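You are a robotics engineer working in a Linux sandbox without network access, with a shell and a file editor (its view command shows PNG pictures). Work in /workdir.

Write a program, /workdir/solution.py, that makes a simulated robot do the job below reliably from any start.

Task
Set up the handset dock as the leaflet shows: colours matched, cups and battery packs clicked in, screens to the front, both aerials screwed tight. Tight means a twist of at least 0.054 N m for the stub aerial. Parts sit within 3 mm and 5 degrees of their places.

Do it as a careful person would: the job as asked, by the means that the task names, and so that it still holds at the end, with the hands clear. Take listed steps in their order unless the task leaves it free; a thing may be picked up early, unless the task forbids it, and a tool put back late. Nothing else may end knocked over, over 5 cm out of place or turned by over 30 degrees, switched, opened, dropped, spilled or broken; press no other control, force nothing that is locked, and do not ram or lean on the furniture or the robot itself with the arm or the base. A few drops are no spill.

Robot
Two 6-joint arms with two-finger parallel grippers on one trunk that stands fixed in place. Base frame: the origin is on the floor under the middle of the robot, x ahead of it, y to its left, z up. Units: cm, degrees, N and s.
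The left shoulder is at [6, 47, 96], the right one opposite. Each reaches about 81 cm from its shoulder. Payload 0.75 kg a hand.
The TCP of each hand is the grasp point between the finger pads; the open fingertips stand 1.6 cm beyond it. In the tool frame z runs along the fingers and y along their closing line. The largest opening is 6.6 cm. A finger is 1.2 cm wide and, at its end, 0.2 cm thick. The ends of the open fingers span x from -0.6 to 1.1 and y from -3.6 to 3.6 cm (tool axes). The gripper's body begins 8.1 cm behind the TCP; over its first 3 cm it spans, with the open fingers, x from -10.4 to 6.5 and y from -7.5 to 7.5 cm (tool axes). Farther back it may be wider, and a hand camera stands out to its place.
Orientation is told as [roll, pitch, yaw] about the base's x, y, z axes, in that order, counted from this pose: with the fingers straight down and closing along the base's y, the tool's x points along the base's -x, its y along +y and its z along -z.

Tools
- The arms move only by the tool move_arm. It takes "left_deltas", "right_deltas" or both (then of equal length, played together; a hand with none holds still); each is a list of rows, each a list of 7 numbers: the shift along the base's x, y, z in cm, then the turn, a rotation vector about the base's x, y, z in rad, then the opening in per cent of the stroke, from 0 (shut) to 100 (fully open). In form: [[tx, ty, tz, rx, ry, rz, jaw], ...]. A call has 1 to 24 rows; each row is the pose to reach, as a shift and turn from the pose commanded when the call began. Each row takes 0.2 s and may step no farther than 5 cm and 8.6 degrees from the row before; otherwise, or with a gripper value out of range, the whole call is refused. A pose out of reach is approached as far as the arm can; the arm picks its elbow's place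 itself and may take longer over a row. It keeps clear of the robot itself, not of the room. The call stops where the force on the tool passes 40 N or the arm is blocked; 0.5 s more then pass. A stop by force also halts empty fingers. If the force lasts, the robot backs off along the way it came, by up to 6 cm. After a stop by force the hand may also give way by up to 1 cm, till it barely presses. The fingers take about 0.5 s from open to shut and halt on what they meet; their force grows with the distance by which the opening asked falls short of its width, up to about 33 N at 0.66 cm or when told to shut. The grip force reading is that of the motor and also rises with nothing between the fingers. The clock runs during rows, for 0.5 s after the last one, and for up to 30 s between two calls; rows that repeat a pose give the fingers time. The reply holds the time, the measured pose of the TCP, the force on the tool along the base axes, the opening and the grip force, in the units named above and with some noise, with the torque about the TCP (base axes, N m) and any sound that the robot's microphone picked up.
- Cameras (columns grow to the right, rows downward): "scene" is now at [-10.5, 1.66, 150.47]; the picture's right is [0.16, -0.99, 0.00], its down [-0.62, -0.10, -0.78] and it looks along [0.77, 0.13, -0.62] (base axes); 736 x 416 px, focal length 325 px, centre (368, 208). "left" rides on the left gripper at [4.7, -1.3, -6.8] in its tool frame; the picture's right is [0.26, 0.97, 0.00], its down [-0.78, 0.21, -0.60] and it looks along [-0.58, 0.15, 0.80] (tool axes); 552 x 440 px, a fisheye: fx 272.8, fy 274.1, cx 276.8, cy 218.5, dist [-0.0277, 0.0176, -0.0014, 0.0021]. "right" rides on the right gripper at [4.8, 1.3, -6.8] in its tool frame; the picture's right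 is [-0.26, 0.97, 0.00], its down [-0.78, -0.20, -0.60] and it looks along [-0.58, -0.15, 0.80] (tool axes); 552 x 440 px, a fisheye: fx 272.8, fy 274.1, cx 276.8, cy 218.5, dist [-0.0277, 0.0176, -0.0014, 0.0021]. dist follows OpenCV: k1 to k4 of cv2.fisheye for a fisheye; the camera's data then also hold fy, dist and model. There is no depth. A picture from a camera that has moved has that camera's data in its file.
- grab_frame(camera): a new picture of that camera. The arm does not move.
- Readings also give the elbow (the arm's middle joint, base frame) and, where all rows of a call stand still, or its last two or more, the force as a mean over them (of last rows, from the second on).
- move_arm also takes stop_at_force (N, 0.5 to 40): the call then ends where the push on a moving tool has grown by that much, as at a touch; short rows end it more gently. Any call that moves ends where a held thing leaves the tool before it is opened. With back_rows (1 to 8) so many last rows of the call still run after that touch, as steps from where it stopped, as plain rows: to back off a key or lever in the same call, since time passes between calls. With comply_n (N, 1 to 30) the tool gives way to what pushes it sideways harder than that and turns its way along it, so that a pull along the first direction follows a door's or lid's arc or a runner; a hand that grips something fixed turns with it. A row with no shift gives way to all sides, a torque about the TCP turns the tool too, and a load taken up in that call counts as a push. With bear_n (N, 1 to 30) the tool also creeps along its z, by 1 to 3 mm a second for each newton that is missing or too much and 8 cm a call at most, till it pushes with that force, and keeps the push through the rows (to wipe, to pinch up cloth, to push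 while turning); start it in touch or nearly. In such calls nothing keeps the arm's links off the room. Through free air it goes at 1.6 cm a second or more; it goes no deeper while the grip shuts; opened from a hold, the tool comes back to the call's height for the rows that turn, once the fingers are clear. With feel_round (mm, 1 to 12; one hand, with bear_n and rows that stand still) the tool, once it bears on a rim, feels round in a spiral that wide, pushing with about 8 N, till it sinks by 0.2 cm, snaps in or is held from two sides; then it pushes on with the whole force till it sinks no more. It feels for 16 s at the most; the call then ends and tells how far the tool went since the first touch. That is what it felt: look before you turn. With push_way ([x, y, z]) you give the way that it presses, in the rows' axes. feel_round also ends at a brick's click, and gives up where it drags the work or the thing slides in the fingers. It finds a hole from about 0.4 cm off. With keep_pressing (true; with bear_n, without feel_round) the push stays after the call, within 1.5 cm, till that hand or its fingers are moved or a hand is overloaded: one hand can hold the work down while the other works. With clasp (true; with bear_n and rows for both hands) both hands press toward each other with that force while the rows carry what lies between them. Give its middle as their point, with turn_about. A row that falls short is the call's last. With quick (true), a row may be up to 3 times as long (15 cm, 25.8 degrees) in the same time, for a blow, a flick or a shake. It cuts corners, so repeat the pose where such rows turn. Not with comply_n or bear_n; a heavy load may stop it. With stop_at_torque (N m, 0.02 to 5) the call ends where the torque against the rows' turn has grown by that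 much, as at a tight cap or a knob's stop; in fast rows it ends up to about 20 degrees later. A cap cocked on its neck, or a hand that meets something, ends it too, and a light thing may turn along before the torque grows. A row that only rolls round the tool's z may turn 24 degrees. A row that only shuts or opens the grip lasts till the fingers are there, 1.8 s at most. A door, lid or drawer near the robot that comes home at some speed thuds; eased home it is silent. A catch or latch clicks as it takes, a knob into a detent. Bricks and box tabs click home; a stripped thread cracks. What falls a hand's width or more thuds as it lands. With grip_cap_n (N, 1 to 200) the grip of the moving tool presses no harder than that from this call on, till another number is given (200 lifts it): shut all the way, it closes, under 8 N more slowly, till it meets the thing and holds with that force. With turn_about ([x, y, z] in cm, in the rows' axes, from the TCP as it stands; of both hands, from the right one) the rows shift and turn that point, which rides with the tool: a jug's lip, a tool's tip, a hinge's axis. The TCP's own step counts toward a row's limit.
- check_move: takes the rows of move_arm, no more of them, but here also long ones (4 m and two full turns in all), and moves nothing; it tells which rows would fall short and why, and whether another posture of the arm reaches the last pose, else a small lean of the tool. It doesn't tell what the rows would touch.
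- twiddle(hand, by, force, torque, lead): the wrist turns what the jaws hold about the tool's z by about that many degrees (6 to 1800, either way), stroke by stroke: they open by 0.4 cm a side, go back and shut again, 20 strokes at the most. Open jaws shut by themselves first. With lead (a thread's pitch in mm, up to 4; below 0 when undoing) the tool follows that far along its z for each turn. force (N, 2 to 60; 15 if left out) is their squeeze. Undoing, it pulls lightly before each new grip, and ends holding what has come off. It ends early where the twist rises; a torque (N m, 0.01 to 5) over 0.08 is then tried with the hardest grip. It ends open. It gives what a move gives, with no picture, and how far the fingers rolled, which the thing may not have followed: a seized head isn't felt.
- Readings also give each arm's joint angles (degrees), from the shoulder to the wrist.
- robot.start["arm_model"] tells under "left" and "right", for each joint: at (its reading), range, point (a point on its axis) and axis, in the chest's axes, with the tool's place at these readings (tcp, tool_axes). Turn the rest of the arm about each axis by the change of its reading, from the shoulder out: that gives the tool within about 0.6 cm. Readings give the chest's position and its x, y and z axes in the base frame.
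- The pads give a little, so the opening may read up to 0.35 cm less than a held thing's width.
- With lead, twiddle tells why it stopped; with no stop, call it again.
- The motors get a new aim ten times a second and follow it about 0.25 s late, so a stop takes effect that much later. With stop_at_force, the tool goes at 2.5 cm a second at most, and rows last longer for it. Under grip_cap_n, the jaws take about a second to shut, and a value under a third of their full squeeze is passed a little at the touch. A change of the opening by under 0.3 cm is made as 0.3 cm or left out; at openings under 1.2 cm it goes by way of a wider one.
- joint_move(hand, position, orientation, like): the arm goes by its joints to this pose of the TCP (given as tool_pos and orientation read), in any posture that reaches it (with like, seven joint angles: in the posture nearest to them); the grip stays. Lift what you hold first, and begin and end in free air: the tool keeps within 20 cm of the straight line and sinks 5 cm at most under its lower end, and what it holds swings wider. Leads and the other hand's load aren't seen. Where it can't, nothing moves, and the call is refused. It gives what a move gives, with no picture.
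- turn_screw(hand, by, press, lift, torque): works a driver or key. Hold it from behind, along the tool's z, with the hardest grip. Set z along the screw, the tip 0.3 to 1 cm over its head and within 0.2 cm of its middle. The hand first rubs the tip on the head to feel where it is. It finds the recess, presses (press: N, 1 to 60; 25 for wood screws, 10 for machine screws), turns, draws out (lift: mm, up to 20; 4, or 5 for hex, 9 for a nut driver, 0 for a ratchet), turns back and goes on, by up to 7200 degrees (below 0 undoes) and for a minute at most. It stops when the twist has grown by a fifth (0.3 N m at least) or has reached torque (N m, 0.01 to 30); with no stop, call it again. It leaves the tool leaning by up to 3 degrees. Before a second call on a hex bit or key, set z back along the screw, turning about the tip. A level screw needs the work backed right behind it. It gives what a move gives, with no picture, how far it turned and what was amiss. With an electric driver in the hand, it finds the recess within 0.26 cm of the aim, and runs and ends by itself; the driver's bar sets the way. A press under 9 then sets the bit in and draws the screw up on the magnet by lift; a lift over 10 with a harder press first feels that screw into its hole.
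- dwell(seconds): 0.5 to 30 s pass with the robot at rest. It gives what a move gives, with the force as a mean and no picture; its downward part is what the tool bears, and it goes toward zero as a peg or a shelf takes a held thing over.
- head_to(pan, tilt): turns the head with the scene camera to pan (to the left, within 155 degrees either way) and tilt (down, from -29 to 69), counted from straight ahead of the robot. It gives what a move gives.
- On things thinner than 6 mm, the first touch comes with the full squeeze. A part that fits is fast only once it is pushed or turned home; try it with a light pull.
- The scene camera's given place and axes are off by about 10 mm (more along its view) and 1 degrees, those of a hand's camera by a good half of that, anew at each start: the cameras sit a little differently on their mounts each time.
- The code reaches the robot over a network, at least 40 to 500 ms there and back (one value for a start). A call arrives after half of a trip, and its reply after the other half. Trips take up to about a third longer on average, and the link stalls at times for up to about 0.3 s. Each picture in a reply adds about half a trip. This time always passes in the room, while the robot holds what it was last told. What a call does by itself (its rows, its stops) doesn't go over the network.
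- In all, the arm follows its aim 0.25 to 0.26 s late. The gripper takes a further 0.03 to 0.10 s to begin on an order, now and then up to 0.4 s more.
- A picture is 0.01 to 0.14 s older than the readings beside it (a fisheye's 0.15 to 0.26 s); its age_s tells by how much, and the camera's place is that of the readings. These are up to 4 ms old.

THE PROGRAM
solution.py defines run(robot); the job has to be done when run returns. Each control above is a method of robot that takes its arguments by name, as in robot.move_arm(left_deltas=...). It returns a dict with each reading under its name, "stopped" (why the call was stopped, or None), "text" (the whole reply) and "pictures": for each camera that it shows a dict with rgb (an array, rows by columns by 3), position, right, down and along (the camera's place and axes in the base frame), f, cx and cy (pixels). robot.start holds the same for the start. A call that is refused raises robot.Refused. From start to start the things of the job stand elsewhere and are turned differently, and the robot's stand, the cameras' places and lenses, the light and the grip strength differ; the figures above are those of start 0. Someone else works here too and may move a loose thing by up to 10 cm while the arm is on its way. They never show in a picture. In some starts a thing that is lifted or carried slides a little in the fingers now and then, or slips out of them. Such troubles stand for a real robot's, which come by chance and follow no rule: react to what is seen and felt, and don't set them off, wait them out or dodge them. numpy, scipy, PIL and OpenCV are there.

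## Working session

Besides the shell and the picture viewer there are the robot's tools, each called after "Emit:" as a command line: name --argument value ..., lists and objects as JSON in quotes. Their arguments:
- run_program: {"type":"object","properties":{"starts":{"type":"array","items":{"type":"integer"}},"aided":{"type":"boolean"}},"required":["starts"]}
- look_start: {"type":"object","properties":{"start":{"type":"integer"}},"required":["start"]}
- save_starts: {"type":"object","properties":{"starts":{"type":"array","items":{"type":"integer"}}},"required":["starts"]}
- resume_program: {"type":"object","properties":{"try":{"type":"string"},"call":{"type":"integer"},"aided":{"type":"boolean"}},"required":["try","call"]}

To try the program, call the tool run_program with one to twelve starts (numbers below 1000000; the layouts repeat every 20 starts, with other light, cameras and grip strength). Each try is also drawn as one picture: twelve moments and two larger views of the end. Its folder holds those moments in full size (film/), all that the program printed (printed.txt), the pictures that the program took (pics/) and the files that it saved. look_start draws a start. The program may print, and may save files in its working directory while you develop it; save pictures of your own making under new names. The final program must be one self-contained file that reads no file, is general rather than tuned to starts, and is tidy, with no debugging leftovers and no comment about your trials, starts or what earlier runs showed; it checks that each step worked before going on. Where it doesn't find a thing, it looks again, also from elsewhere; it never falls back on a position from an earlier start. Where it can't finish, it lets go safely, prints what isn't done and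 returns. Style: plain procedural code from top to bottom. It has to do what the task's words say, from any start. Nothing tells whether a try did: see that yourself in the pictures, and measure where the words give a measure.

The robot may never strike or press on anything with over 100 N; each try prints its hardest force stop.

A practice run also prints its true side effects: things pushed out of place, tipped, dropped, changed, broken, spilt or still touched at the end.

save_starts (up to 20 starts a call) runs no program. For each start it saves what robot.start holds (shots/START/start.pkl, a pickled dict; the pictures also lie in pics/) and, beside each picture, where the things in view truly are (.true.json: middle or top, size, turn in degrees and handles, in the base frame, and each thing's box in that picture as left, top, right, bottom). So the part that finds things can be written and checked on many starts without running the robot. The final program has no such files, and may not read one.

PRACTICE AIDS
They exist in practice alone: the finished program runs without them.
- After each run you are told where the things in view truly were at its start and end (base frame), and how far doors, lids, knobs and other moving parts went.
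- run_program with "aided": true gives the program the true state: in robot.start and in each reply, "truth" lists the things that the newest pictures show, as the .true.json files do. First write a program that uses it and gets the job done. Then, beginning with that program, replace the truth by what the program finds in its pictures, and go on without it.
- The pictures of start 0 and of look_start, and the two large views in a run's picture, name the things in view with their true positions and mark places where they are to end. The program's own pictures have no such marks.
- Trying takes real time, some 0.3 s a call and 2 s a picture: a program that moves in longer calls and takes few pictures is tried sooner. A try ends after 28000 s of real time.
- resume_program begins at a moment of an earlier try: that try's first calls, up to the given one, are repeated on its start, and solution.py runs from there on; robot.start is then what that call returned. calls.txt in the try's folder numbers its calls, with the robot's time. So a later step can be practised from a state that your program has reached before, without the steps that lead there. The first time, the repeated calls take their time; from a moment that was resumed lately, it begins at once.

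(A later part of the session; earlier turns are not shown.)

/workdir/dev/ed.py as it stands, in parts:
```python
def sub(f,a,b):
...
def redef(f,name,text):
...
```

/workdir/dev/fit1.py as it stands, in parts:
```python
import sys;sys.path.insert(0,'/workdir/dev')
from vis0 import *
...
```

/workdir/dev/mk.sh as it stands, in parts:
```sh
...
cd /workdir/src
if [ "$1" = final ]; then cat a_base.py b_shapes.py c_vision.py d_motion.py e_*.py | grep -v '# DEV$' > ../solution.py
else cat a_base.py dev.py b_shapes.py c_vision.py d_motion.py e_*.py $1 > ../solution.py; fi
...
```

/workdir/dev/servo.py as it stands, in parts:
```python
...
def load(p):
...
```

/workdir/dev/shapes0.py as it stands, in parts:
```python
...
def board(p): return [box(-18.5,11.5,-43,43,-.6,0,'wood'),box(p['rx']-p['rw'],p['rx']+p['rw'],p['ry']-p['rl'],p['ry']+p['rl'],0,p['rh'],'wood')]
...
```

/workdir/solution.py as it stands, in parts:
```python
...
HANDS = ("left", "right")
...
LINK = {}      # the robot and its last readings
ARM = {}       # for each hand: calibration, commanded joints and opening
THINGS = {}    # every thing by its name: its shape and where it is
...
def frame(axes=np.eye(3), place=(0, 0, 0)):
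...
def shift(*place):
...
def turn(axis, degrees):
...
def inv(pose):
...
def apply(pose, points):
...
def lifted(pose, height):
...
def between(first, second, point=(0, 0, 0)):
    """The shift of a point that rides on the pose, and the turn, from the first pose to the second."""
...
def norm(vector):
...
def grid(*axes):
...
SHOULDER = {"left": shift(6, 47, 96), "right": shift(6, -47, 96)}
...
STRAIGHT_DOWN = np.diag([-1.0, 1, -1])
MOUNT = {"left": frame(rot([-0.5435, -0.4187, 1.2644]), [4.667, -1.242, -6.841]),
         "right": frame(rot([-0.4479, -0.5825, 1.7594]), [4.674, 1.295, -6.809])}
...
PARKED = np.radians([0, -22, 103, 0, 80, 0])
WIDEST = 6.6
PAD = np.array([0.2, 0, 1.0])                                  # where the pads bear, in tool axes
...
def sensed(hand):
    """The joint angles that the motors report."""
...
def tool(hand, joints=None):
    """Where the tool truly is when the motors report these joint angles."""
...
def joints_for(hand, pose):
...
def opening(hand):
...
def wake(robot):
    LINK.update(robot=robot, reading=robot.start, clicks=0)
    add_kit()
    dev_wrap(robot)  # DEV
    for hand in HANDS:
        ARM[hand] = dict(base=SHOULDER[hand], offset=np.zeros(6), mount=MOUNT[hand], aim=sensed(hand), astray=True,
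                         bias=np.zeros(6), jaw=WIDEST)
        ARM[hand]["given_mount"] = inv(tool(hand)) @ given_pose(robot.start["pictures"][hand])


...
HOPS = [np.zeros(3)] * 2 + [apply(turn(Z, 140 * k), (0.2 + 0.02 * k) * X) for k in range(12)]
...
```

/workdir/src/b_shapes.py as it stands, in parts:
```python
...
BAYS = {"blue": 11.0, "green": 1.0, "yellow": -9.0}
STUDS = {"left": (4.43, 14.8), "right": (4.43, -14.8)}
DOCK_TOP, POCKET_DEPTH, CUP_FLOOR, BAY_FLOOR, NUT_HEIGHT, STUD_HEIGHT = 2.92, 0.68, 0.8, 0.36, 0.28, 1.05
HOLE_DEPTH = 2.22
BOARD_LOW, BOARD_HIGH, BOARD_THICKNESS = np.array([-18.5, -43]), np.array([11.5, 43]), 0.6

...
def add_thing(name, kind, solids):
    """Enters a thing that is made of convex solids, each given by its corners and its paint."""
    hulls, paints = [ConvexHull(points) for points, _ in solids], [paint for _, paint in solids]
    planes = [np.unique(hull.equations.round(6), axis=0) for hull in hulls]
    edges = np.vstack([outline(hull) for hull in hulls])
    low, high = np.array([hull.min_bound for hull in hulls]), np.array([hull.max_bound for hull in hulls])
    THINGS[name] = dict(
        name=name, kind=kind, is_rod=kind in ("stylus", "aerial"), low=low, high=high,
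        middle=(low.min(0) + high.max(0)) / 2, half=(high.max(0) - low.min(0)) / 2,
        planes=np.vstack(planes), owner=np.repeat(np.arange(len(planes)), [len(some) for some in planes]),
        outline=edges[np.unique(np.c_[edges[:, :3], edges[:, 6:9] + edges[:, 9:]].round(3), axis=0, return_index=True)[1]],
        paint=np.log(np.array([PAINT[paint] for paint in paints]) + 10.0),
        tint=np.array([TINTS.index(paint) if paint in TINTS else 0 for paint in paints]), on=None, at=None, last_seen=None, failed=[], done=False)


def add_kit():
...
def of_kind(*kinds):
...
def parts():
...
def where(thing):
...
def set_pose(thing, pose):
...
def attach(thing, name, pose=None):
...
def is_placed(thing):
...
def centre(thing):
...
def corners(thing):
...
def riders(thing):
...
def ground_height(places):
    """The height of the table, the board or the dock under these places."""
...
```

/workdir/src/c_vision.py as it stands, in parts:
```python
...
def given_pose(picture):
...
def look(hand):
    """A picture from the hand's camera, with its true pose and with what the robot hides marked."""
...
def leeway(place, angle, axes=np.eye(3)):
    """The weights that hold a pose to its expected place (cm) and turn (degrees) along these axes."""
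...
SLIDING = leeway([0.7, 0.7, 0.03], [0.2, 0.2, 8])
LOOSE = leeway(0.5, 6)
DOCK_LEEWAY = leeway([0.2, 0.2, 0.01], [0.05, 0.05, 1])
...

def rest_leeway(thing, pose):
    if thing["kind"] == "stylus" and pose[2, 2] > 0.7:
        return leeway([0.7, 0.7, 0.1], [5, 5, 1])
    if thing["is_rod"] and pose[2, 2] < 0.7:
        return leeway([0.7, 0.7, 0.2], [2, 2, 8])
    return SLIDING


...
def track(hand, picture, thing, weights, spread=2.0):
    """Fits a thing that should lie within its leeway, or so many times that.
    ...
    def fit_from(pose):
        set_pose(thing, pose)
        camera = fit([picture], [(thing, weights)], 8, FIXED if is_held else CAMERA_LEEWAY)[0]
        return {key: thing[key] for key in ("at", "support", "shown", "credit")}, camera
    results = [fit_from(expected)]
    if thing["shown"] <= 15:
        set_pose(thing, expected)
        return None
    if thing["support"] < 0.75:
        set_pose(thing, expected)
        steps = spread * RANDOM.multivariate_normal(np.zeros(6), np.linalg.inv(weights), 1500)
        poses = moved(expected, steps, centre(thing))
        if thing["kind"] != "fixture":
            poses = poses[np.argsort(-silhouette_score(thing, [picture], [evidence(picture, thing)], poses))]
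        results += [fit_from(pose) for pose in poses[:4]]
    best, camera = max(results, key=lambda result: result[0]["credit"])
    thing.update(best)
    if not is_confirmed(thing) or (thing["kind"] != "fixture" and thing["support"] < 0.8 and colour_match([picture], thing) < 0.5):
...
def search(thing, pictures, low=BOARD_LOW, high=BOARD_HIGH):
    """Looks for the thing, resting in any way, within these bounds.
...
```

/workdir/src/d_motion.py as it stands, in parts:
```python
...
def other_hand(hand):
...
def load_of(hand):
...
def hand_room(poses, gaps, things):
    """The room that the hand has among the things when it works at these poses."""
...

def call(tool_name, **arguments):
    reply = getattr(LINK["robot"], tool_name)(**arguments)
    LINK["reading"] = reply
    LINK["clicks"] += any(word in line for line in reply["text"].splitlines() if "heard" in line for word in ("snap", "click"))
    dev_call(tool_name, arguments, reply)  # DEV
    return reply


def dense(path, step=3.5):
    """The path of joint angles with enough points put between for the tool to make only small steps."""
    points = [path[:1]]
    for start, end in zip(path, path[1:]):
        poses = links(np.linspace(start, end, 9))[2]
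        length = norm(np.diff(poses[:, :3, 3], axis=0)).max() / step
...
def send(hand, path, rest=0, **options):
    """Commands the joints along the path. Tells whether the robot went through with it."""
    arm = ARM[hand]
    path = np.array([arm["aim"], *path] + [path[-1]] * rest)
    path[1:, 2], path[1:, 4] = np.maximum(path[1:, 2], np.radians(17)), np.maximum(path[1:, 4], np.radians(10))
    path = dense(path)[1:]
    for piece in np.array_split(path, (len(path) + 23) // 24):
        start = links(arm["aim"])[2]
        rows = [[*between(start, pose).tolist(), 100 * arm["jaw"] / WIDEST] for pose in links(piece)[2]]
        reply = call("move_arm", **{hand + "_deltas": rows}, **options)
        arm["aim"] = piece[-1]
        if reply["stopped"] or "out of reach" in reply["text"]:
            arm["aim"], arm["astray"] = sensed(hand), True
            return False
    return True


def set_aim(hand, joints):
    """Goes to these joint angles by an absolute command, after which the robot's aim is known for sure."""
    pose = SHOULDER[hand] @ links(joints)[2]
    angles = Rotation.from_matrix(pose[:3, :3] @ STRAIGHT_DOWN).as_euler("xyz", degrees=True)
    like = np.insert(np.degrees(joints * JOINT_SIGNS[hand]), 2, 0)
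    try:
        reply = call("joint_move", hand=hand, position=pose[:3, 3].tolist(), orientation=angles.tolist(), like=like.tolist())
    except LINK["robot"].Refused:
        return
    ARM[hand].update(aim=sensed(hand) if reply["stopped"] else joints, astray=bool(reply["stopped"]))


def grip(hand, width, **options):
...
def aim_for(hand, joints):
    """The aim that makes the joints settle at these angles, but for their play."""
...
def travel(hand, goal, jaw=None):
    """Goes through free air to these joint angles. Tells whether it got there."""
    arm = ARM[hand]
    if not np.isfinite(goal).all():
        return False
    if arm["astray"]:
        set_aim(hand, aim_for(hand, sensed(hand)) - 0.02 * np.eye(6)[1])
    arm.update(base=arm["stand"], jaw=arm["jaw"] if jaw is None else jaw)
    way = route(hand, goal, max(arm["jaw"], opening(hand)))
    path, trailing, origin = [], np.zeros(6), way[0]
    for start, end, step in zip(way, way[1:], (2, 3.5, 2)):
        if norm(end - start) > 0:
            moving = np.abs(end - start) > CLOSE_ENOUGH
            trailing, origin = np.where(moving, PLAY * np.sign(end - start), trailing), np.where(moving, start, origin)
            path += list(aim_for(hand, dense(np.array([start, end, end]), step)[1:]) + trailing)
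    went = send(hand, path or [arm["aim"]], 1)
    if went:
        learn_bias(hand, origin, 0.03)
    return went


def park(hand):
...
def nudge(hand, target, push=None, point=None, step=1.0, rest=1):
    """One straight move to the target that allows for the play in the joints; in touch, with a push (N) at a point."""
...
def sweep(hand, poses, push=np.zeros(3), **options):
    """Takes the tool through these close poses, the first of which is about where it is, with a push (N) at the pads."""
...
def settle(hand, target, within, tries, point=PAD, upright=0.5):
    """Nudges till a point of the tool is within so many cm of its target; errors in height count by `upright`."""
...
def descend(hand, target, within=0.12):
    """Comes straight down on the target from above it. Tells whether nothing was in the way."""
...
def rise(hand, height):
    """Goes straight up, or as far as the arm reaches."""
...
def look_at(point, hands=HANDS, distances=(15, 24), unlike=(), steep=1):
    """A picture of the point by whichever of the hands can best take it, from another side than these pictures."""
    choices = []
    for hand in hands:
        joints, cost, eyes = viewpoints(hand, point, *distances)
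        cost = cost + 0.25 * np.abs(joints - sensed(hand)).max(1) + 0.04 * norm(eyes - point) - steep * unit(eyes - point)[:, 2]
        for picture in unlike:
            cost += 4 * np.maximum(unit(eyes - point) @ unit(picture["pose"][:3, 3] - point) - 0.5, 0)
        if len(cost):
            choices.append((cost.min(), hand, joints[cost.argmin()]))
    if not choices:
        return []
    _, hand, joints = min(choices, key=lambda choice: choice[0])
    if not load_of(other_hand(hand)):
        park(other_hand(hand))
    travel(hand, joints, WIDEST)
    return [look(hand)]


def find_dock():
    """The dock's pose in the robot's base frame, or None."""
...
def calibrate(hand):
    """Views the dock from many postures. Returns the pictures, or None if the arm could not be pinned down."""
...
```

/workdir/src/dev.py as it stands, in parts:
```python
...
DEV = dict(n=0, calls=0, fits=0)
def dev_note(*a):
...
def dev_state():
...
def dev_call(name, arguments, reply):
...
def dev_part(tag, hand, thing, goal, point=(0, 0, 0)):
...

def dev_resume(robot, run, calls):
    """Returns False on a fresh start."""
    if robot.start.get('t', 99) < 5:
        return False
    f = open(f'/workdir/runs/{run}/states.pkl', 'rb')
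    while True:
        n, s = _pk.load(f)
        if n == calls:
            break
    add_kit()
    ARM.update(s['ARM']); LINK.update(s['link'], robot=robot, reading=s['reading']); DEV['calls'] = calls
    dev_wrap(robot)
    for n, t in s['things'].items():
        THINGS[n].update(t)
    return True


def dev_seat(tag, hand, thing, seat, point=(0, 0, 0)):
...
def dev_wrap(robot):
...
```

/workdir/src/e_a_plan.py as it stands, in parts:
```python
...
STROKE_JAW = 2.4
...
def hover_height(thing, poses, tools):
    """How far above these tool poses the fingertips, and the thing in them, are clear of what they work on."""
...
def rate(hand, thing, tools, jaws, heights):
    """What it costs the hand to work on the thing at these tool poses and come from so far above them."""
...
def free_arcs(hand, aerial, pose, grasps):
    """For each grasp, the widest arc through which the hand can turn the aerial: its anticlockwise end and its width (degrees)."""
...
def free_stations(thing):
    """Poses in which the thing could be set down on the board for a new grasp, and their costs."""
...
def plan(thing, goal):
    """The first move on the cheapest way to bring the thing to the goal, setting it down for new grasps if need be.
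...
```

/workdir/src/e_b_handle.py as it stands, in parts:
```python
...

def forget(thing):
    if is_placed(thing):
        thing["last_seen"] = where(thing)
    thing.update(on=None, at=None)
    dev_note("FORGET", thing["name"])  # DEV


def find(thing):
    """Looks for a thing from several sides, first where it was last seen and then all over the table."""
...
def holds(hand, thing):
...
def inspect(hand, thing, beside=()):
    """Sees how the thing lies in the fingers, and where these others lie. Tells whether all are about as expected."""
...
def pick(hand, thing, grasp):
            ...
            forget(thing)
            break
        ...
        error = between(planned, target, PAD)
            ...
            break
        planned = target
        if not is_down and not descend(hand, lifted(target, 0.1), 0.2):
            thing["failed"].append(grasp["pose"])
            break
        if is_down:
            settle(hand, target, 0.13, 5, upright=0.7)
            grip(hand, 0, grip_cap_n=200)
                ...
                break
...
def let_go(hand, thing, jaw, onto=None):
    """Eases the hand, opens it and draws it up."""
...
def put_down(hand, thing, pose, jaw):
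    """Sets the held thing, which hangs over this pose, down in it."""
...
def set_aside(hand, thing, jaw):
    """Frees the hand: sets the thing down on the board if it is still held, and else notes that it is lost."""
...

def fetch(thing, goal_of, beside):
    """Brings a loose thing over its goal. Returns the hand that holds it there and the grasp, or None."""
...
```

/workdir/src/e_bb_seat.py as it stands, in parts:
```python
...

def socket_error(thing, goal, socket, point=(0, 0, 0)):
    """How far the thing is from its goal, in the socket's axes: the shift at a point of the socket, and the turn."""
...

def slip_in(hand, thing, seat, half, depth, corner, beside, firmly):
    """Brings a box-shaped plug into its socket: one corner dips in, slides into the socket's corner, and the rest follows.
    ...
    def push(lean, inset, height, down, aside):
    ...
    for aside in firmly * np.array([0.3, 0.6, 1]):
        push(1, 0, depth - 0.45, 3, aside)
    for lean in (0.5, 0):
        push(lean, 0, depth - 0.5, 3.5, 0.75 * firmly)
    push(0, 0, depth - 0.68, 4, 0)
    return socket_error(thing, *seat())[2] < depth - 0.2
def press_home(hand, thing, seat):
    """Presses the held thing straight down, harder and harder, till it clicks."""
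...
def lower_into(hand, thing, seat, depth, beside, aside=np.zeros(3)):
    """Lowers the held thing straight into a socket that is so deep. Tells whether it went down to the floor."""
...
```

```bash
cd /workdir
cat > /tmp/e1.py <<'E'
import sys;sys.path.insert(0,'/workdir/dev')
from ed import *
redef('d_motion.py','call','''
def call(tool_name, **arguments):
    """Tells whether the robot took the call and went through with it."""
    try:
        reply = getattr(LINK["robot"], tool_name)(**arguments)
    except LINK["robot"].Refused as refusal:
        print("Refused:", refusal)
        return False
    LINK["reading"] = reply
    LINK["clicks"] += any(word in line for line in reply["text"].splitlines() if "heard" in line for word in ("snap", "click"))
    dev_call(tool_name, arguments, reply)  # DEV
    return not reply["stopped"] and "out of reach" not in reply["text"]
''')
sub('d_motion.py','''        reply = call("move_arm", **{hand + "_deltas": rows}, **options)
        arm["aim"] = piece[-1]
        if reply["stopped"] or "out of reach" in reply["text"]:
            arm["aim"], arm["astray"] = sensed(hand), True
            return False
''','''        if not call("move_arm", **{hand + "_deltas": rows}, **options):
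            arm["aim"], arm["astray"] = aim_for(hand, sensed(hand)), True
            return False
        arm["aim"] = piece[-1]
''')
sub('d_motion.py','''    try:
        reply = call("joint_move", hand=hand, position=pose[:3, 3].tolist(), orientation=angles.tolist(), like=like.tolist())
    except LINK["robot"].Refused:
        return
    ARM[hand].update(aim=sensed(hand) if reply["stopped"] else joints, astray=bool(reply["stopped"]))
''','''    if call("joint_move", hand=hand, position=pose[:3, 3].tolist(), orientation=angles.tolist(), like=like.tolist()):
        ARM[hand].update(aim=joints, astray=False)
''')
sub('d_motion.py','''    if arm["astray"]:
        set_aim''','''    if arm["astray"]:
        arm["bias"] = np.zeros(6)
        set_aim''')
sub('d_motion.py','''    if not load_of(other_hand(hand)):
        park(other_hand(hand))
''','''    park(other_hand(hand))
''')
sub('c_vision.py','''def rest_leeway(thing, pose):
    if thing["kind"] == "stylus"''','''def rest_leeway(thing, pose):
    if ground_height(apply(pose, thing["middle"])) == DOCK_TOP:
        return LOOSE
    if thing["kind"] == "stylus"''')
sub('c_vision.py','''    if thing["support"] < 0.75:
''','''    if thing["support"] < (0.6 if thing["kind"] == "fixture" else 0.75):
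''')
sub('b_shapes.py',', failed=[], done=False)',', failed=[])')
sub('e_b_handle.py','''            forget(thing)
            break
        target = min(''','''            thing["failed"].append(grasp["pose"])
            forget(thing)
            break
        target = min(''')
sub('e_bb_seat.py','''        push(1, 0, depth - 0.45, 3, aside)
''','''        push(1, 0, depth - 0.45, 3, aside)
        if (socket_error(thing, *seat(), tip)[:2] * corner).max() > overshoot:
            return False
''')
sub('e_bb_seat.py','beside, firmly):','beside, firmly, overshoot):')
sub('e_bb_seat.py','''def slip_in(''','''def corners_to_try(hand, socket):
    """The socket's corners, first the one that is nearest to the arm's shoulder."""
    return np.sign(apply(inv(socket), ARM[hand]["base"][:3, 3])[:2]) * np.array([(1, 1), (-1, -1), (1, -1), (-1, 1)])


def slip_in(''')
sub('e_b_handle.py','''def fetch(''','''def give_up(hand, thing, grasp):
    """Sets the thing aside, so that it can be taken in another way."""
    thing["failed"].append(grasp["pose"])
    set_aside(hand, thing, grasp["jaw"])


def has_stayed(hand, thing, seat, weights, within):
    """Looks, from elsewhere too if need be, whether the thing that was let go is within so many cm of its seat."""
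    carrier, pictures, seen = THINGS[thing["on"]], [look(hand)], None
    for attempt in range(3):
        if attempt:
            pictures += look_at(centre(thing), [hand], unlike=pictures)
        set_pose(thing, seat())
        track(hand, pictures[-1], carrier, DOCK_LEEWAY if carrier["kind"] == "fixture" else SLIDING)
        if track(hand, pictures[-1], thing, weights):
            seen = where(thing)
            dev_part("LEFT", hand, thing, seat())  # DEV
            if (np.abs(apply(inv(seat()) @ seen, corners(thing)) - corners(thing)) < within).all():
                set_pose(thing, seat())
                return True
    if seen is None:
        forget(thing)
    else:
        attach(thing, None, seen)
    return False


def fetch(''')
E
python3 /tmp/e1.py
cat > src/e_c_job.py <<'E'


# ---------------------------------------------------------------- the steps

def cup_seat(colour):
    return where(THINGS["dock"]) @ shift(0, BAYS[colour], DOCK_TOP - POCKET_DEPTH)


def handset_seat(colour):
    return cup_seat(colour) @ shift(0, 0, CUP_FLOOR)


def pack_seat(handset, proud=PACK_PROUD):
    """Where the pack lies in the handset; before it is clicked in, it stands proud."""
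    return where(handset) @ shift(BAY_FLOOR + proud, 0, BAY_MIDDLE)


def stylus_seat(colour):
    return where(THINGS["dock"]) @ shift(-3.6, BAYS[colour] - 5, DOCK_TOP - HOLE_DEPTH)


def aerial_seat(side):
    return where(THINGS["dock"]) @ shift(*STUDS[side], DOCK_TOP + NUT_HEIGHT)


def fit_cup(colour):
    """Clicks the cup into its pocket."""
    cup, dock = THINGS[colour + " cup"], THINGS["dock"]

    def seat():
        return cup_seat(colour), cup_seat(colour)
    held = fetch(cup, lambda: cup_seat(colour), [dock])
    if held is None:
        return False
    hand, grasp, _ = held
    clicks = LINK["clicks"]
    for corner in corners_to_try(hand, seat()[1]):
        dev_note("ATTEMPT", cup["name"], hand, corner)  # DEV
        if slip_in(hand, cup, seat, np.array([1.9, 3.1]), POCKET_DEPTH, corner, [dock], 2.6, 0.6) and LINK["clicks"] == clicks:
            press_home(hand, cup, seat)
        if LINK["clicks"] > clicks:
            let_go(hand, cup, grasp["jaw"], "dock")
            set_pose(cup, cup_seat(colour))
            return True
        rise(hand, 3)
    give_up(hand, cup, grasp)
    return False


def lies_open(handset):
    return where(handset)[2, 0] > 0.9


def lay_flat(handset):
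    """Lays the handset on its face at a free spot of the board."""
    poses = free_stations(handset)[0]
    poses = poses[poses[:, 2, 0] > 0.9]
    if not len(poses):
        return False
    middles = apply(poses, handset["middle"])
    goal = poses[(np.abs(np.abs(middles[:, 1]) - 27) + 0.3 * norm(middles - centre(handset))
                  + 3 * norm(poses[:, :3, 1] - where(handset)[:3, 1])).argmin()]
    held = fetch(handset, lambda: goal, [])
    if held is not None:
        put_down(held[0], handset, goal, held[1]["jaw"])
    return is_placed(handset) and lies_open(handset)


def lay_pack(handset):
    """Lays a pack loosely into the handset's bay, which no hand can reach well enough once the handset stands."""
    pack = min((pack for pack in of_kind("pack") if pack["on"] is None),
               key=lambda pack: 10 * len(pack["failed"]) + (norm(centre(pack) - centre(handset)) if is_placed(pack) else 200))
    if not is_placed(pack) and not find(pack):
        return False
    if not (lies_open(handset) and plan(pack, pack_seat(handset))) and not lay_flat(handset):
        return False

    def seat():
        return pack_seat(handset, 0), pack_seat(handset, 0) @ turn(Y, 90)
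    held = fetch(pack, lambda: pack_seat(handset) if lies_open(handset) else None, [handset])
    if held is None:
        return False
    hand, grasp, _ = held
    for corner in corners_to_try(hand, seat()[1]):
        dev_note("ATTEMPT", pack["name"], hand, corner)  # DEV
        if slip_in(hand, pack, seat, np.array([3.02, 1.8]), 1.3 - BAY_FLOOR, corner, [handset], 1.0, 1.2):
            let_go(hand, pack, grasp["jaw"], handset["name"])
            return has_stayed(hand, pack, lambda: pack_seat(handset), leeway(0.2, 3), [0.6, 0.35, 0.35])
        rise(hand, 3)
        if not is_placed(handset):
            break
    give_up(hand, pack, grasp)
    return False


def fit_handset(colour):
    """Stands the handset, with a pack lying in it, in its cup."""
    handset, dock = THINGS[colour + " handset"], THINGS["dock"]
    if not is_placed(handset) and not find(handset):
        return False
    if not riders(handset) and not lay_pack(handset):
        return False

    def seat():
        return handset_seat(colour), handset_seat(colour)
    held = fetch(handset, lambda: handset_seat(colour) if riders(handset) else None, [dock])
    if held is None:
        return False
    hand, grasp, _ = held
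    for aside in HOPS[1:5]:
        dev_note("ATTEMPT", handset["name"], hand, aside)  # DEV
        if lower_into(hand, handset, seat, CUP_HEIGHT - CUP_FLOOR, [dock], aside):
            let_go(hand, handset, grasp["jaw"], "dock")
            return has_stayed(hand, handset, lambda: handset_seat(colour), leeway([0.2, 0.15, 0.2], [1, 2, 2]), [1.2, 0.8, 0.6])
        rise(hand, handset_seat(colour)[2, 3] + 5 - where(handset)[2, 3])
    give_up(hand, handset, grasp)
    return False


def click_pack(colour):
    """Pinches the standing handset from front and back till its pack clicks in."""
    handset = THINGS[colour + " handset"]
    if handset["on"] != "dock" and not persist(fit_handset, colour):
        return False
    pinch = plan_pinch(handset)
    if pinch is None:
        return False
    hand, pose, height = pinch
    park(other_hand(hand))
    if not travel(hand, joints_for(hand, lifted(where(handset) @ pose, height)), WIDEST):
        return False
    picture = look(hand)
    track(hand, picture, THINGS["dock"], DOCK_LEEWAY)
    track(hand, picture, handset, leeway([0.2, 0.15, 0.05], [1, 2, 2]))
    target, thickness = where(handset) @ pose, WIDEST
    if descend(hand, target, 0.25):
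        settle(hand, target, 0.2, 4)
        grip(hand, 4.6)
        grip(hand, 0, grip_cap_n=10)
        grip(hand, 0, grip_cap_n=200)
        thickness = opening(hand)
        dev_note("PINCH", thickness, between(target, tool(hand), PAD))  # DEV
        grip(hand, WIDEST)
    rise(hand, height)
    set_pose(handset, handset_seat(colour))
    if thickness > 3.65:
        handset["failed"].append(pose)
    elif thickness < 3:
        forget(riders(handset)[0])
        attach(handset, None)
    else:
        set_pose(riders(handset)[0], pack_seat(handset, 0))
    return 3 <= thickness <= 3.65


def fit_stylus(colour):
    """Stands the stylus in its hole."""
    stylus, dock = THINGS[colour + " stylus"], THINGS["dock"]
    held = fetch(stylus, lambda: stylus_seat(colour), [dock])
    if held is None:
        return False
    hand, grasp, stop = held
    spin = turn(Z, np.degrees(between(stylus_seat(colour), stop)[5]))

    def seat():
        return stylus_seat(colour) @ spin, stylus_seat(colour)
    for aside in HOPS:
        dev_note("ATTEMPT", stylus["name"], hand, aside)  # DEV
        if lower_into(hand, stylus, seat, HOLE_DEPTH, [dock], aside) or socket_error(stylus, *seat())[2] < 1.2:
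            let_go(hand, stylus, grasp["jaw"], "dock")
            return has_stayed(hand, stylus, lambda: seat()[0], leeway([0.3, 0.3, 0.4], [3, 3, 0.1]), [1.3, 1.3, 0.6])
        rise(hand, 0.8)
        if not holds(hand, stylus):
            break
    give_up(hand, stylus, grasp)
    return False


def fit_aerial(side):
    """Sets an aerial on the stud and screws it tight."""
    dock = THINGS["dock"]
    if any(aerial["on"] == "dock" and norm(centre(aerial) - aerial_seat(side)[:3, 3]) < 8 for aerial in of_kind("aerial")):
        return False
    aerial = min((aerial for aerial in of_kind("aerial") if aerial["on"] is None),
                 key=lambda aerial: norm(centre(aerial) - aerial_seat(side)[:3, 3]) if is_placed(aerial) else 200)
    held = fetch(aerial, lambda: aerial_seat(side), [dock])
    if held is None:
        return False
    hand, grasp, stop = held
    spin = turn(Z, np.degrees(between(aerial_seat(side), stop)[5]))

    def seat():
        return aerial_seat(side) @ spin, aerial_seat(side)
    for aside in HOPS:
        dev_note("ATTEMPT", aerial["name"], hand, aside)  # DEV
        if set_on_stud(hand, aerial, seat, aside):
            return screw_down(hand, aerial, seat)
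        rise(hand, 0.8)
        if not holds(hand, aerial):
            break
    give_up(hand, aerial, grasp)
    return False


# ---------------------------------------------------------------- the job

def wake(robot):
    LINK.update(robot=robot, reading=robot.start, clicks=0)
    add_kit()
    dev_wrap(robot)  # DEV
    for hand in HANDS:
        ARM[hand] = dict(base=SHOULDER[hand], offset=np.zeros(6), mount=MOUNT[hand], aim=sensed(hand), astray=True,
                         bias=np.zeros(6), jaw=WIDEST)
        ARM[hand]["given_mount"] = inv(tool(hand)) @ given_pose(robot.start["pictures"][hand])


def survey():
    """Finds the dock, calibrates the arms on it and looks for all parts. Tells whether work can begin."""
    for hand in HANDS:
        set_aim(hand, PARKED)
    dock = find_dock()
    if dock is None:
        return False
    for hand in HANDS:
        ARM[hand]["base"] = ARM[hand]["stand"] = inv(dock) @ SHOULDER[hand]
    pictures = []
    for hand, side in zip(HANDS, (1, -1)):
        if not calibrate(hand):
            return False
        for x, y in ((-10, 16), (2, 24), (2, 35), (-9, 32)):
            pictures += look_at(np.array([x, side * y, 2.0]), [hand], (27, 34), pictures[-1:], steep=3)
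        park(hand)
    kinds = ("handset", "cup", "stylus", "pack", "aerial")
    margins = [(thing, search(thing, pictures)) for kind in kinds for thing in of_kind(kind)]
    dev_note("survey", *[f"\n   {thing['name']} {margin:.2f} {is_placed(thing) and centre(thing)}" for thing, margin in margins])  # DEV
    LINK["working"] = True  # DEV
    return all(margin >= 0.1 or find(thing) for thing, margin in margins)


def persist(step, *arguments):
    """Tries a step till it is done, but not for ever."""
    return any(step(*arguments) for _ in range(5))


def run(robot):
    steps = [("finding the dock and its parts", survey)]
    for kind, step in (("cup", fit_cup), ("handset", fit_handset), ("handset's pack", click_pack), ("stylus", fit_stylus)):
        steps += [(f"the {colour} {kind}", step, colour) for colour in ("green", "blue", "yellow")]
    steps += [(f"the {side} aerial", fit_aerial, side) for side in STUDS]
    wake(robot)
    dev_resume(robot, steps)  # DEV
    while steps and persist(*steps[0][1:]):
        dev_step(steps)  # DEV
        steps.pop(0)
    for hand in HANDS:
        park(hand)
    dev_end(steps)  # DEV
    print("Not done: " + ", ".join(step[0] for step in steps) if steps else "The dock is set up.")
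E
cat >> src/e_bb_seat.py <<'E'


def set_on_stud(hand, aerial, seat, aside):
    """Lowers the held aerial on to its stud. Tells whether it has dropped into the thread."""
    def aim(height):
        return shift(*(height * Z + aside)) @ seat()[0] @ inv(aerial["at"])

    descend(hand, aim(1.3), 0.2)
    if not inspect(hand, aerial, [THINGS["dock"]]):
        return False
    settle(hand, aim(1.1), 0.1, 6, aerial["at"][:3, 3], 0.3)
    dev_seat("hover", hand, aerial, seat)  # DEV
    for force in (0, 1.5, 1.5):
        nudge(hand, aim(0.35), -force * Z, seat()[1][:3, 3])
    dev_seat("land", hand, aerial, seat)  # DEV
    if not inspect(hand, aerial, [THINGS["dock"]]):
        return False
    error = socket_error(aerial, *seat())
    dev_seat("ON", hand, aerial, seat)  # DEV
    return 0.2 < error[2] < 0.6 and norm(error[:2]) < 0.35


def screw_down(hand, aerial, seat):
    """Turns the held aerial, stroke by stroke, till its twist has stopped three strokes running. Tells whether it did."""
    held_at, home, height = inv(aerial["at"]), seat()[1][:3, 3], socket_error(aerial, *seat())[2]
    start, width = (value[0] for value in free_arcs(hand, aerial, seat()[0], dict(pose=held_at[None])))
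    start = (start + 180) % 360 - 180
    dev_note("arc", start, width)  # DEV

    def angle():
        return np.degrees(between(seat()[0] @ held_at, tool(hand))[5])

    def arc(last, drift=np.zeros(3)):
        shares = np.linspace(0, 1, 2 + int(abs(last - angle()) / 7))
        turns = turn(Z, angle() + shares * (last - angle()))
        return frame(place=np.outer(shares, drift)) @ lifted(seat()[0], height) @ turns @ held_at

    stops, misses, turned = 0, 0, 0
    attach(aerial, "dock")
    while stops < 3 and misses < 4 and turned < 3000 and opening(hand) > 0.5:
        grip(hand, 0, grip_cap_n=14 + 3 * stops)
        before, drift = angle(), np.clip(home - seat()[1][:3, 3], -0.25, 0.25) * [1, 1, 0]
        sweep(hand, arc(start - width, drift), -1.5 * Z, stop_at_torque=0.06 + 0.01 * stops)
        stops = stops + 1 if "torque" in (LINK["reading"]["stopped"] or "") else 0
        turned += max(before - angle(), 20)
        misses = misses + 1 if opening(hand) < 0.5 else 0
        dev_note("stroke", before, angle(), turned, stops, LINK["reading"][hand + "_moment"], opening(hand))  # DEV
        grip(hand, STROKE_JAW)
        picture = look(hand)
        track(hand, picture, THINGS["dock"], DOCK_LEEWAY)
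        set_pose(aerial, lifted(seat()[0], max(height - turned / 3600, 0)))
        track(hand, picture, aerial, leeway([0.1, 0.1, 0.3], [2, 2, 0.1]))
        gap = socket_error(aerial, *seat())[2]
        dev_seat("free", hand, aerial, seat)  # DEV
        stops *= gap < 0.25
        if stops < 3:
            sweep(hand, arc(start), rest=1)
            settle(hand, arc(start)[-1], 0.2, 2)
    rise(hand, hover_height(aerial, where(aerial), tool(hand)))
    set_pose(aerial, seat()[0])
    if misses:
        forget(aerial)
    return stops == 3 and not misses
E
cat >> src/e_a_plan.py <<'E'


def plan_pinch(handset):
    """The hand, its pose in the handset's axes and the height to come from, to pinch the handset with its pack; or None."""
    roll, pitch, flip, y, z = grid(np.arange(-60, 61, 5), np.arange(-20, 21, 2.5), [-90, 90], [-0.8, 0, 0.8], [0, 0.8, 1.6]).T
    poses = frame(place=np.c_[np.full(len(y), 0.55), y, BAY_MIDDLE + z]) @ turn(X, roll) @ turn(Y, pitch) @ turn(Z, flip)
    poses = poses @ frame(STRAIGHT_DOWN) @ shift(*-PAD)
    tools, jaws = where(handset) @ poses, np.full(len(poses), WIDEST)
    own, heights = hand_room(tools, jaws, [handset] + riders(handset)), hover_height(handset, where(handset), tools)
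    costs = (pitch / 10) ** 2 + 0.4 * (y ** 2 + z ** 2) + np.where(own > 0.25, (1 - own) ** 2, np.inf)
    for pose in handset["failed"]:
        costs += 1.0 * (norm(apply(poses, PAD) - apply(pose, PAD)) < 0.5)
    costs = costs + [rate(hand, handset, tools, jaws, heights) for hand in HANDS]
    side, k = np.unravel_index(costs.argmin(), costs.shape)
    dev_note("pinch", handset["name"], HANDS[side], costs.min(), poses[k][:3, 2], apply(poses[k], PAD), np.degrees(joints_for(HANDS[side], tools[k])).round())  # DEV
    return (HANDS[side], poses[k], heights[k]) if np.isfinite(costs.min()) else None
E
cat > /tmp/e2.py <<'E'
import sys;sys.path.insert(0,'/workdir/dev')
from ed import *
sub('b_shapes.py','HOLE_DEPTH = 2.22\n','HOLE_DEPTH, CUP_HEIGHT, BAY_MIDDLE, PACK_PROUD = 2.22, 4.2, 7.21, 0.45\n')
sub('e_bb_seat.py','''def socket_error(''','''HOPS = [np.zeros(3)] * 2 + [apply(turn(Z, 140 * k), (0.2 + 0.02 * k) * X) for k in range(12)]     # where to aim, try by try


def socket_error(''')
sub('e_bb_seat.py',' and turned < 3000 and opening(hand) > 0.5:',' and turned < 3000:')
sub('e_bb_seat.py','while stops < 3 and misses < 4','while stops < 3 and misses < 2')
redef('dev.py','dev_resume','''
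def dev_step(steps):
    dev_note('DONE', steps[0][0])
    _pk.dump((DEV['calls'], len(steps) - 1, dev_state()), open('steps.pkl', 'ab'))


def dev_end(steps):
    dev_note('END', [s[0] for s in steps])
    for hand in HANDS if LINK.get('working') else ():
        pics = look_at(np.array([0, 0, 8.0]), [hand], (30, 38))
        for t in DEV.get('truth') or []:
            dev_note('   final', t['name'], t['centre'] - LINK['origin'], 'yaw', t['yaw'] + 90, 'tilt', t.get('tilt'))
        park(hand)


def dev_resume(robot, steps):
    """On a resumed try, takes up the state that was saved at the end of the step with the same clock reading."""
    if robot.start.get('t', 0) < 5:
        return
    import glob
    best = None
    for path in sorted(glob.glob('/workdir/runs/*/steps.pkl')):
        f = open(path, 'rb')
        try:
            while True:
                n, left, s = _pk.load(f)
                miss = sum(norm(np.subtract(s['reading'][h + '_tool_pos'], robot.start[h + '_tool_pos'])) for h in HANDS) + 0.05 * abs(s['reading']['t'] - robot.start['t'])
                if best is None or miss < best[0]:
                    best = miss, path, n, left, s
        except EOFError:
            pass
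    miss, path, n, left, s = best
    ARM.update(s['ARM']); LINK.update(s['link'], robot=robot); DEV['calls'] = n
    dev_note('RESUMED', path, n, miss)
    for name, t in s['things'].items():
        THINGS[name].update(t)
    del steps[:len(steps) - left]
''')
sub('e_c_job.py','''        ARM[hand]["given_mount"] = inv(tool(hand)) @ given_pose(robot.start["pictures"][hand])
''','''        if hand not in robot.start["pictures"]: continue  # DEV
        ARM[hand]["given_mount"] = inv(tool(hand)) @ given_pose(robot.start["pictures"][hand])
''')
E
python3 /tmp/e2.py && sh dev/mk.sh && python3 -m pyflakes solution.py 2>&1 | head; cd dev && python3 - <<'E'
import json
for s in range(20):
    T=[]
    for c in('scene','left','right'):
        for t in json.load(open(f'/workdir/shots/{s}/pics/000_{c}.true.json'))['things']:
            if not any(t['centre']==u['centre'] for u in T): T.append(t)
    d=[t for t in T if t['name']=='charging dock'][0]['centre']
    print(s,d[:2],[t['name'] for t in T if t['name'].split()[-1] not in('handset','cup','stylus','pack','aerial','dock')])
E
```

```text
2086 solution.py
python3.13: No module named pyflakes
0 [56.5, 1.0] ['dock board']
1 [46.5, -9.0] ['dock board']
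2 [41.5, 1.0] ['dock board']
3 [41.5, -4.0] ['dock board']
4 [41.5, 1.0] ['dock board']
5 [46.5, 6.0] ['dock board']
6 [46.5, 1.0] ['dock board']
7 [56.5, 1.0] ['dock board']
8 [46.5, 6.0] ['dock board']
9 [56.5, 1.0] ['dock board']
10 [46.5, 6.0] ['dock board']
11 [56.5, -4.0] ['dock board']
12 [46.5, -4.0] ['dock board']
13 [46.5, -4.0] ['dock board']
14 [56.5, -4.0] ['dock board']
15 [46.5, 6.0] ['dock board']
16 [46.5, 6.0] ['dock board']
17 [46.5, -4.0] ['dock board']
18 [41.5, 1.0] ['dock board']
19 [41.5, 1.0] ['dock board']
```

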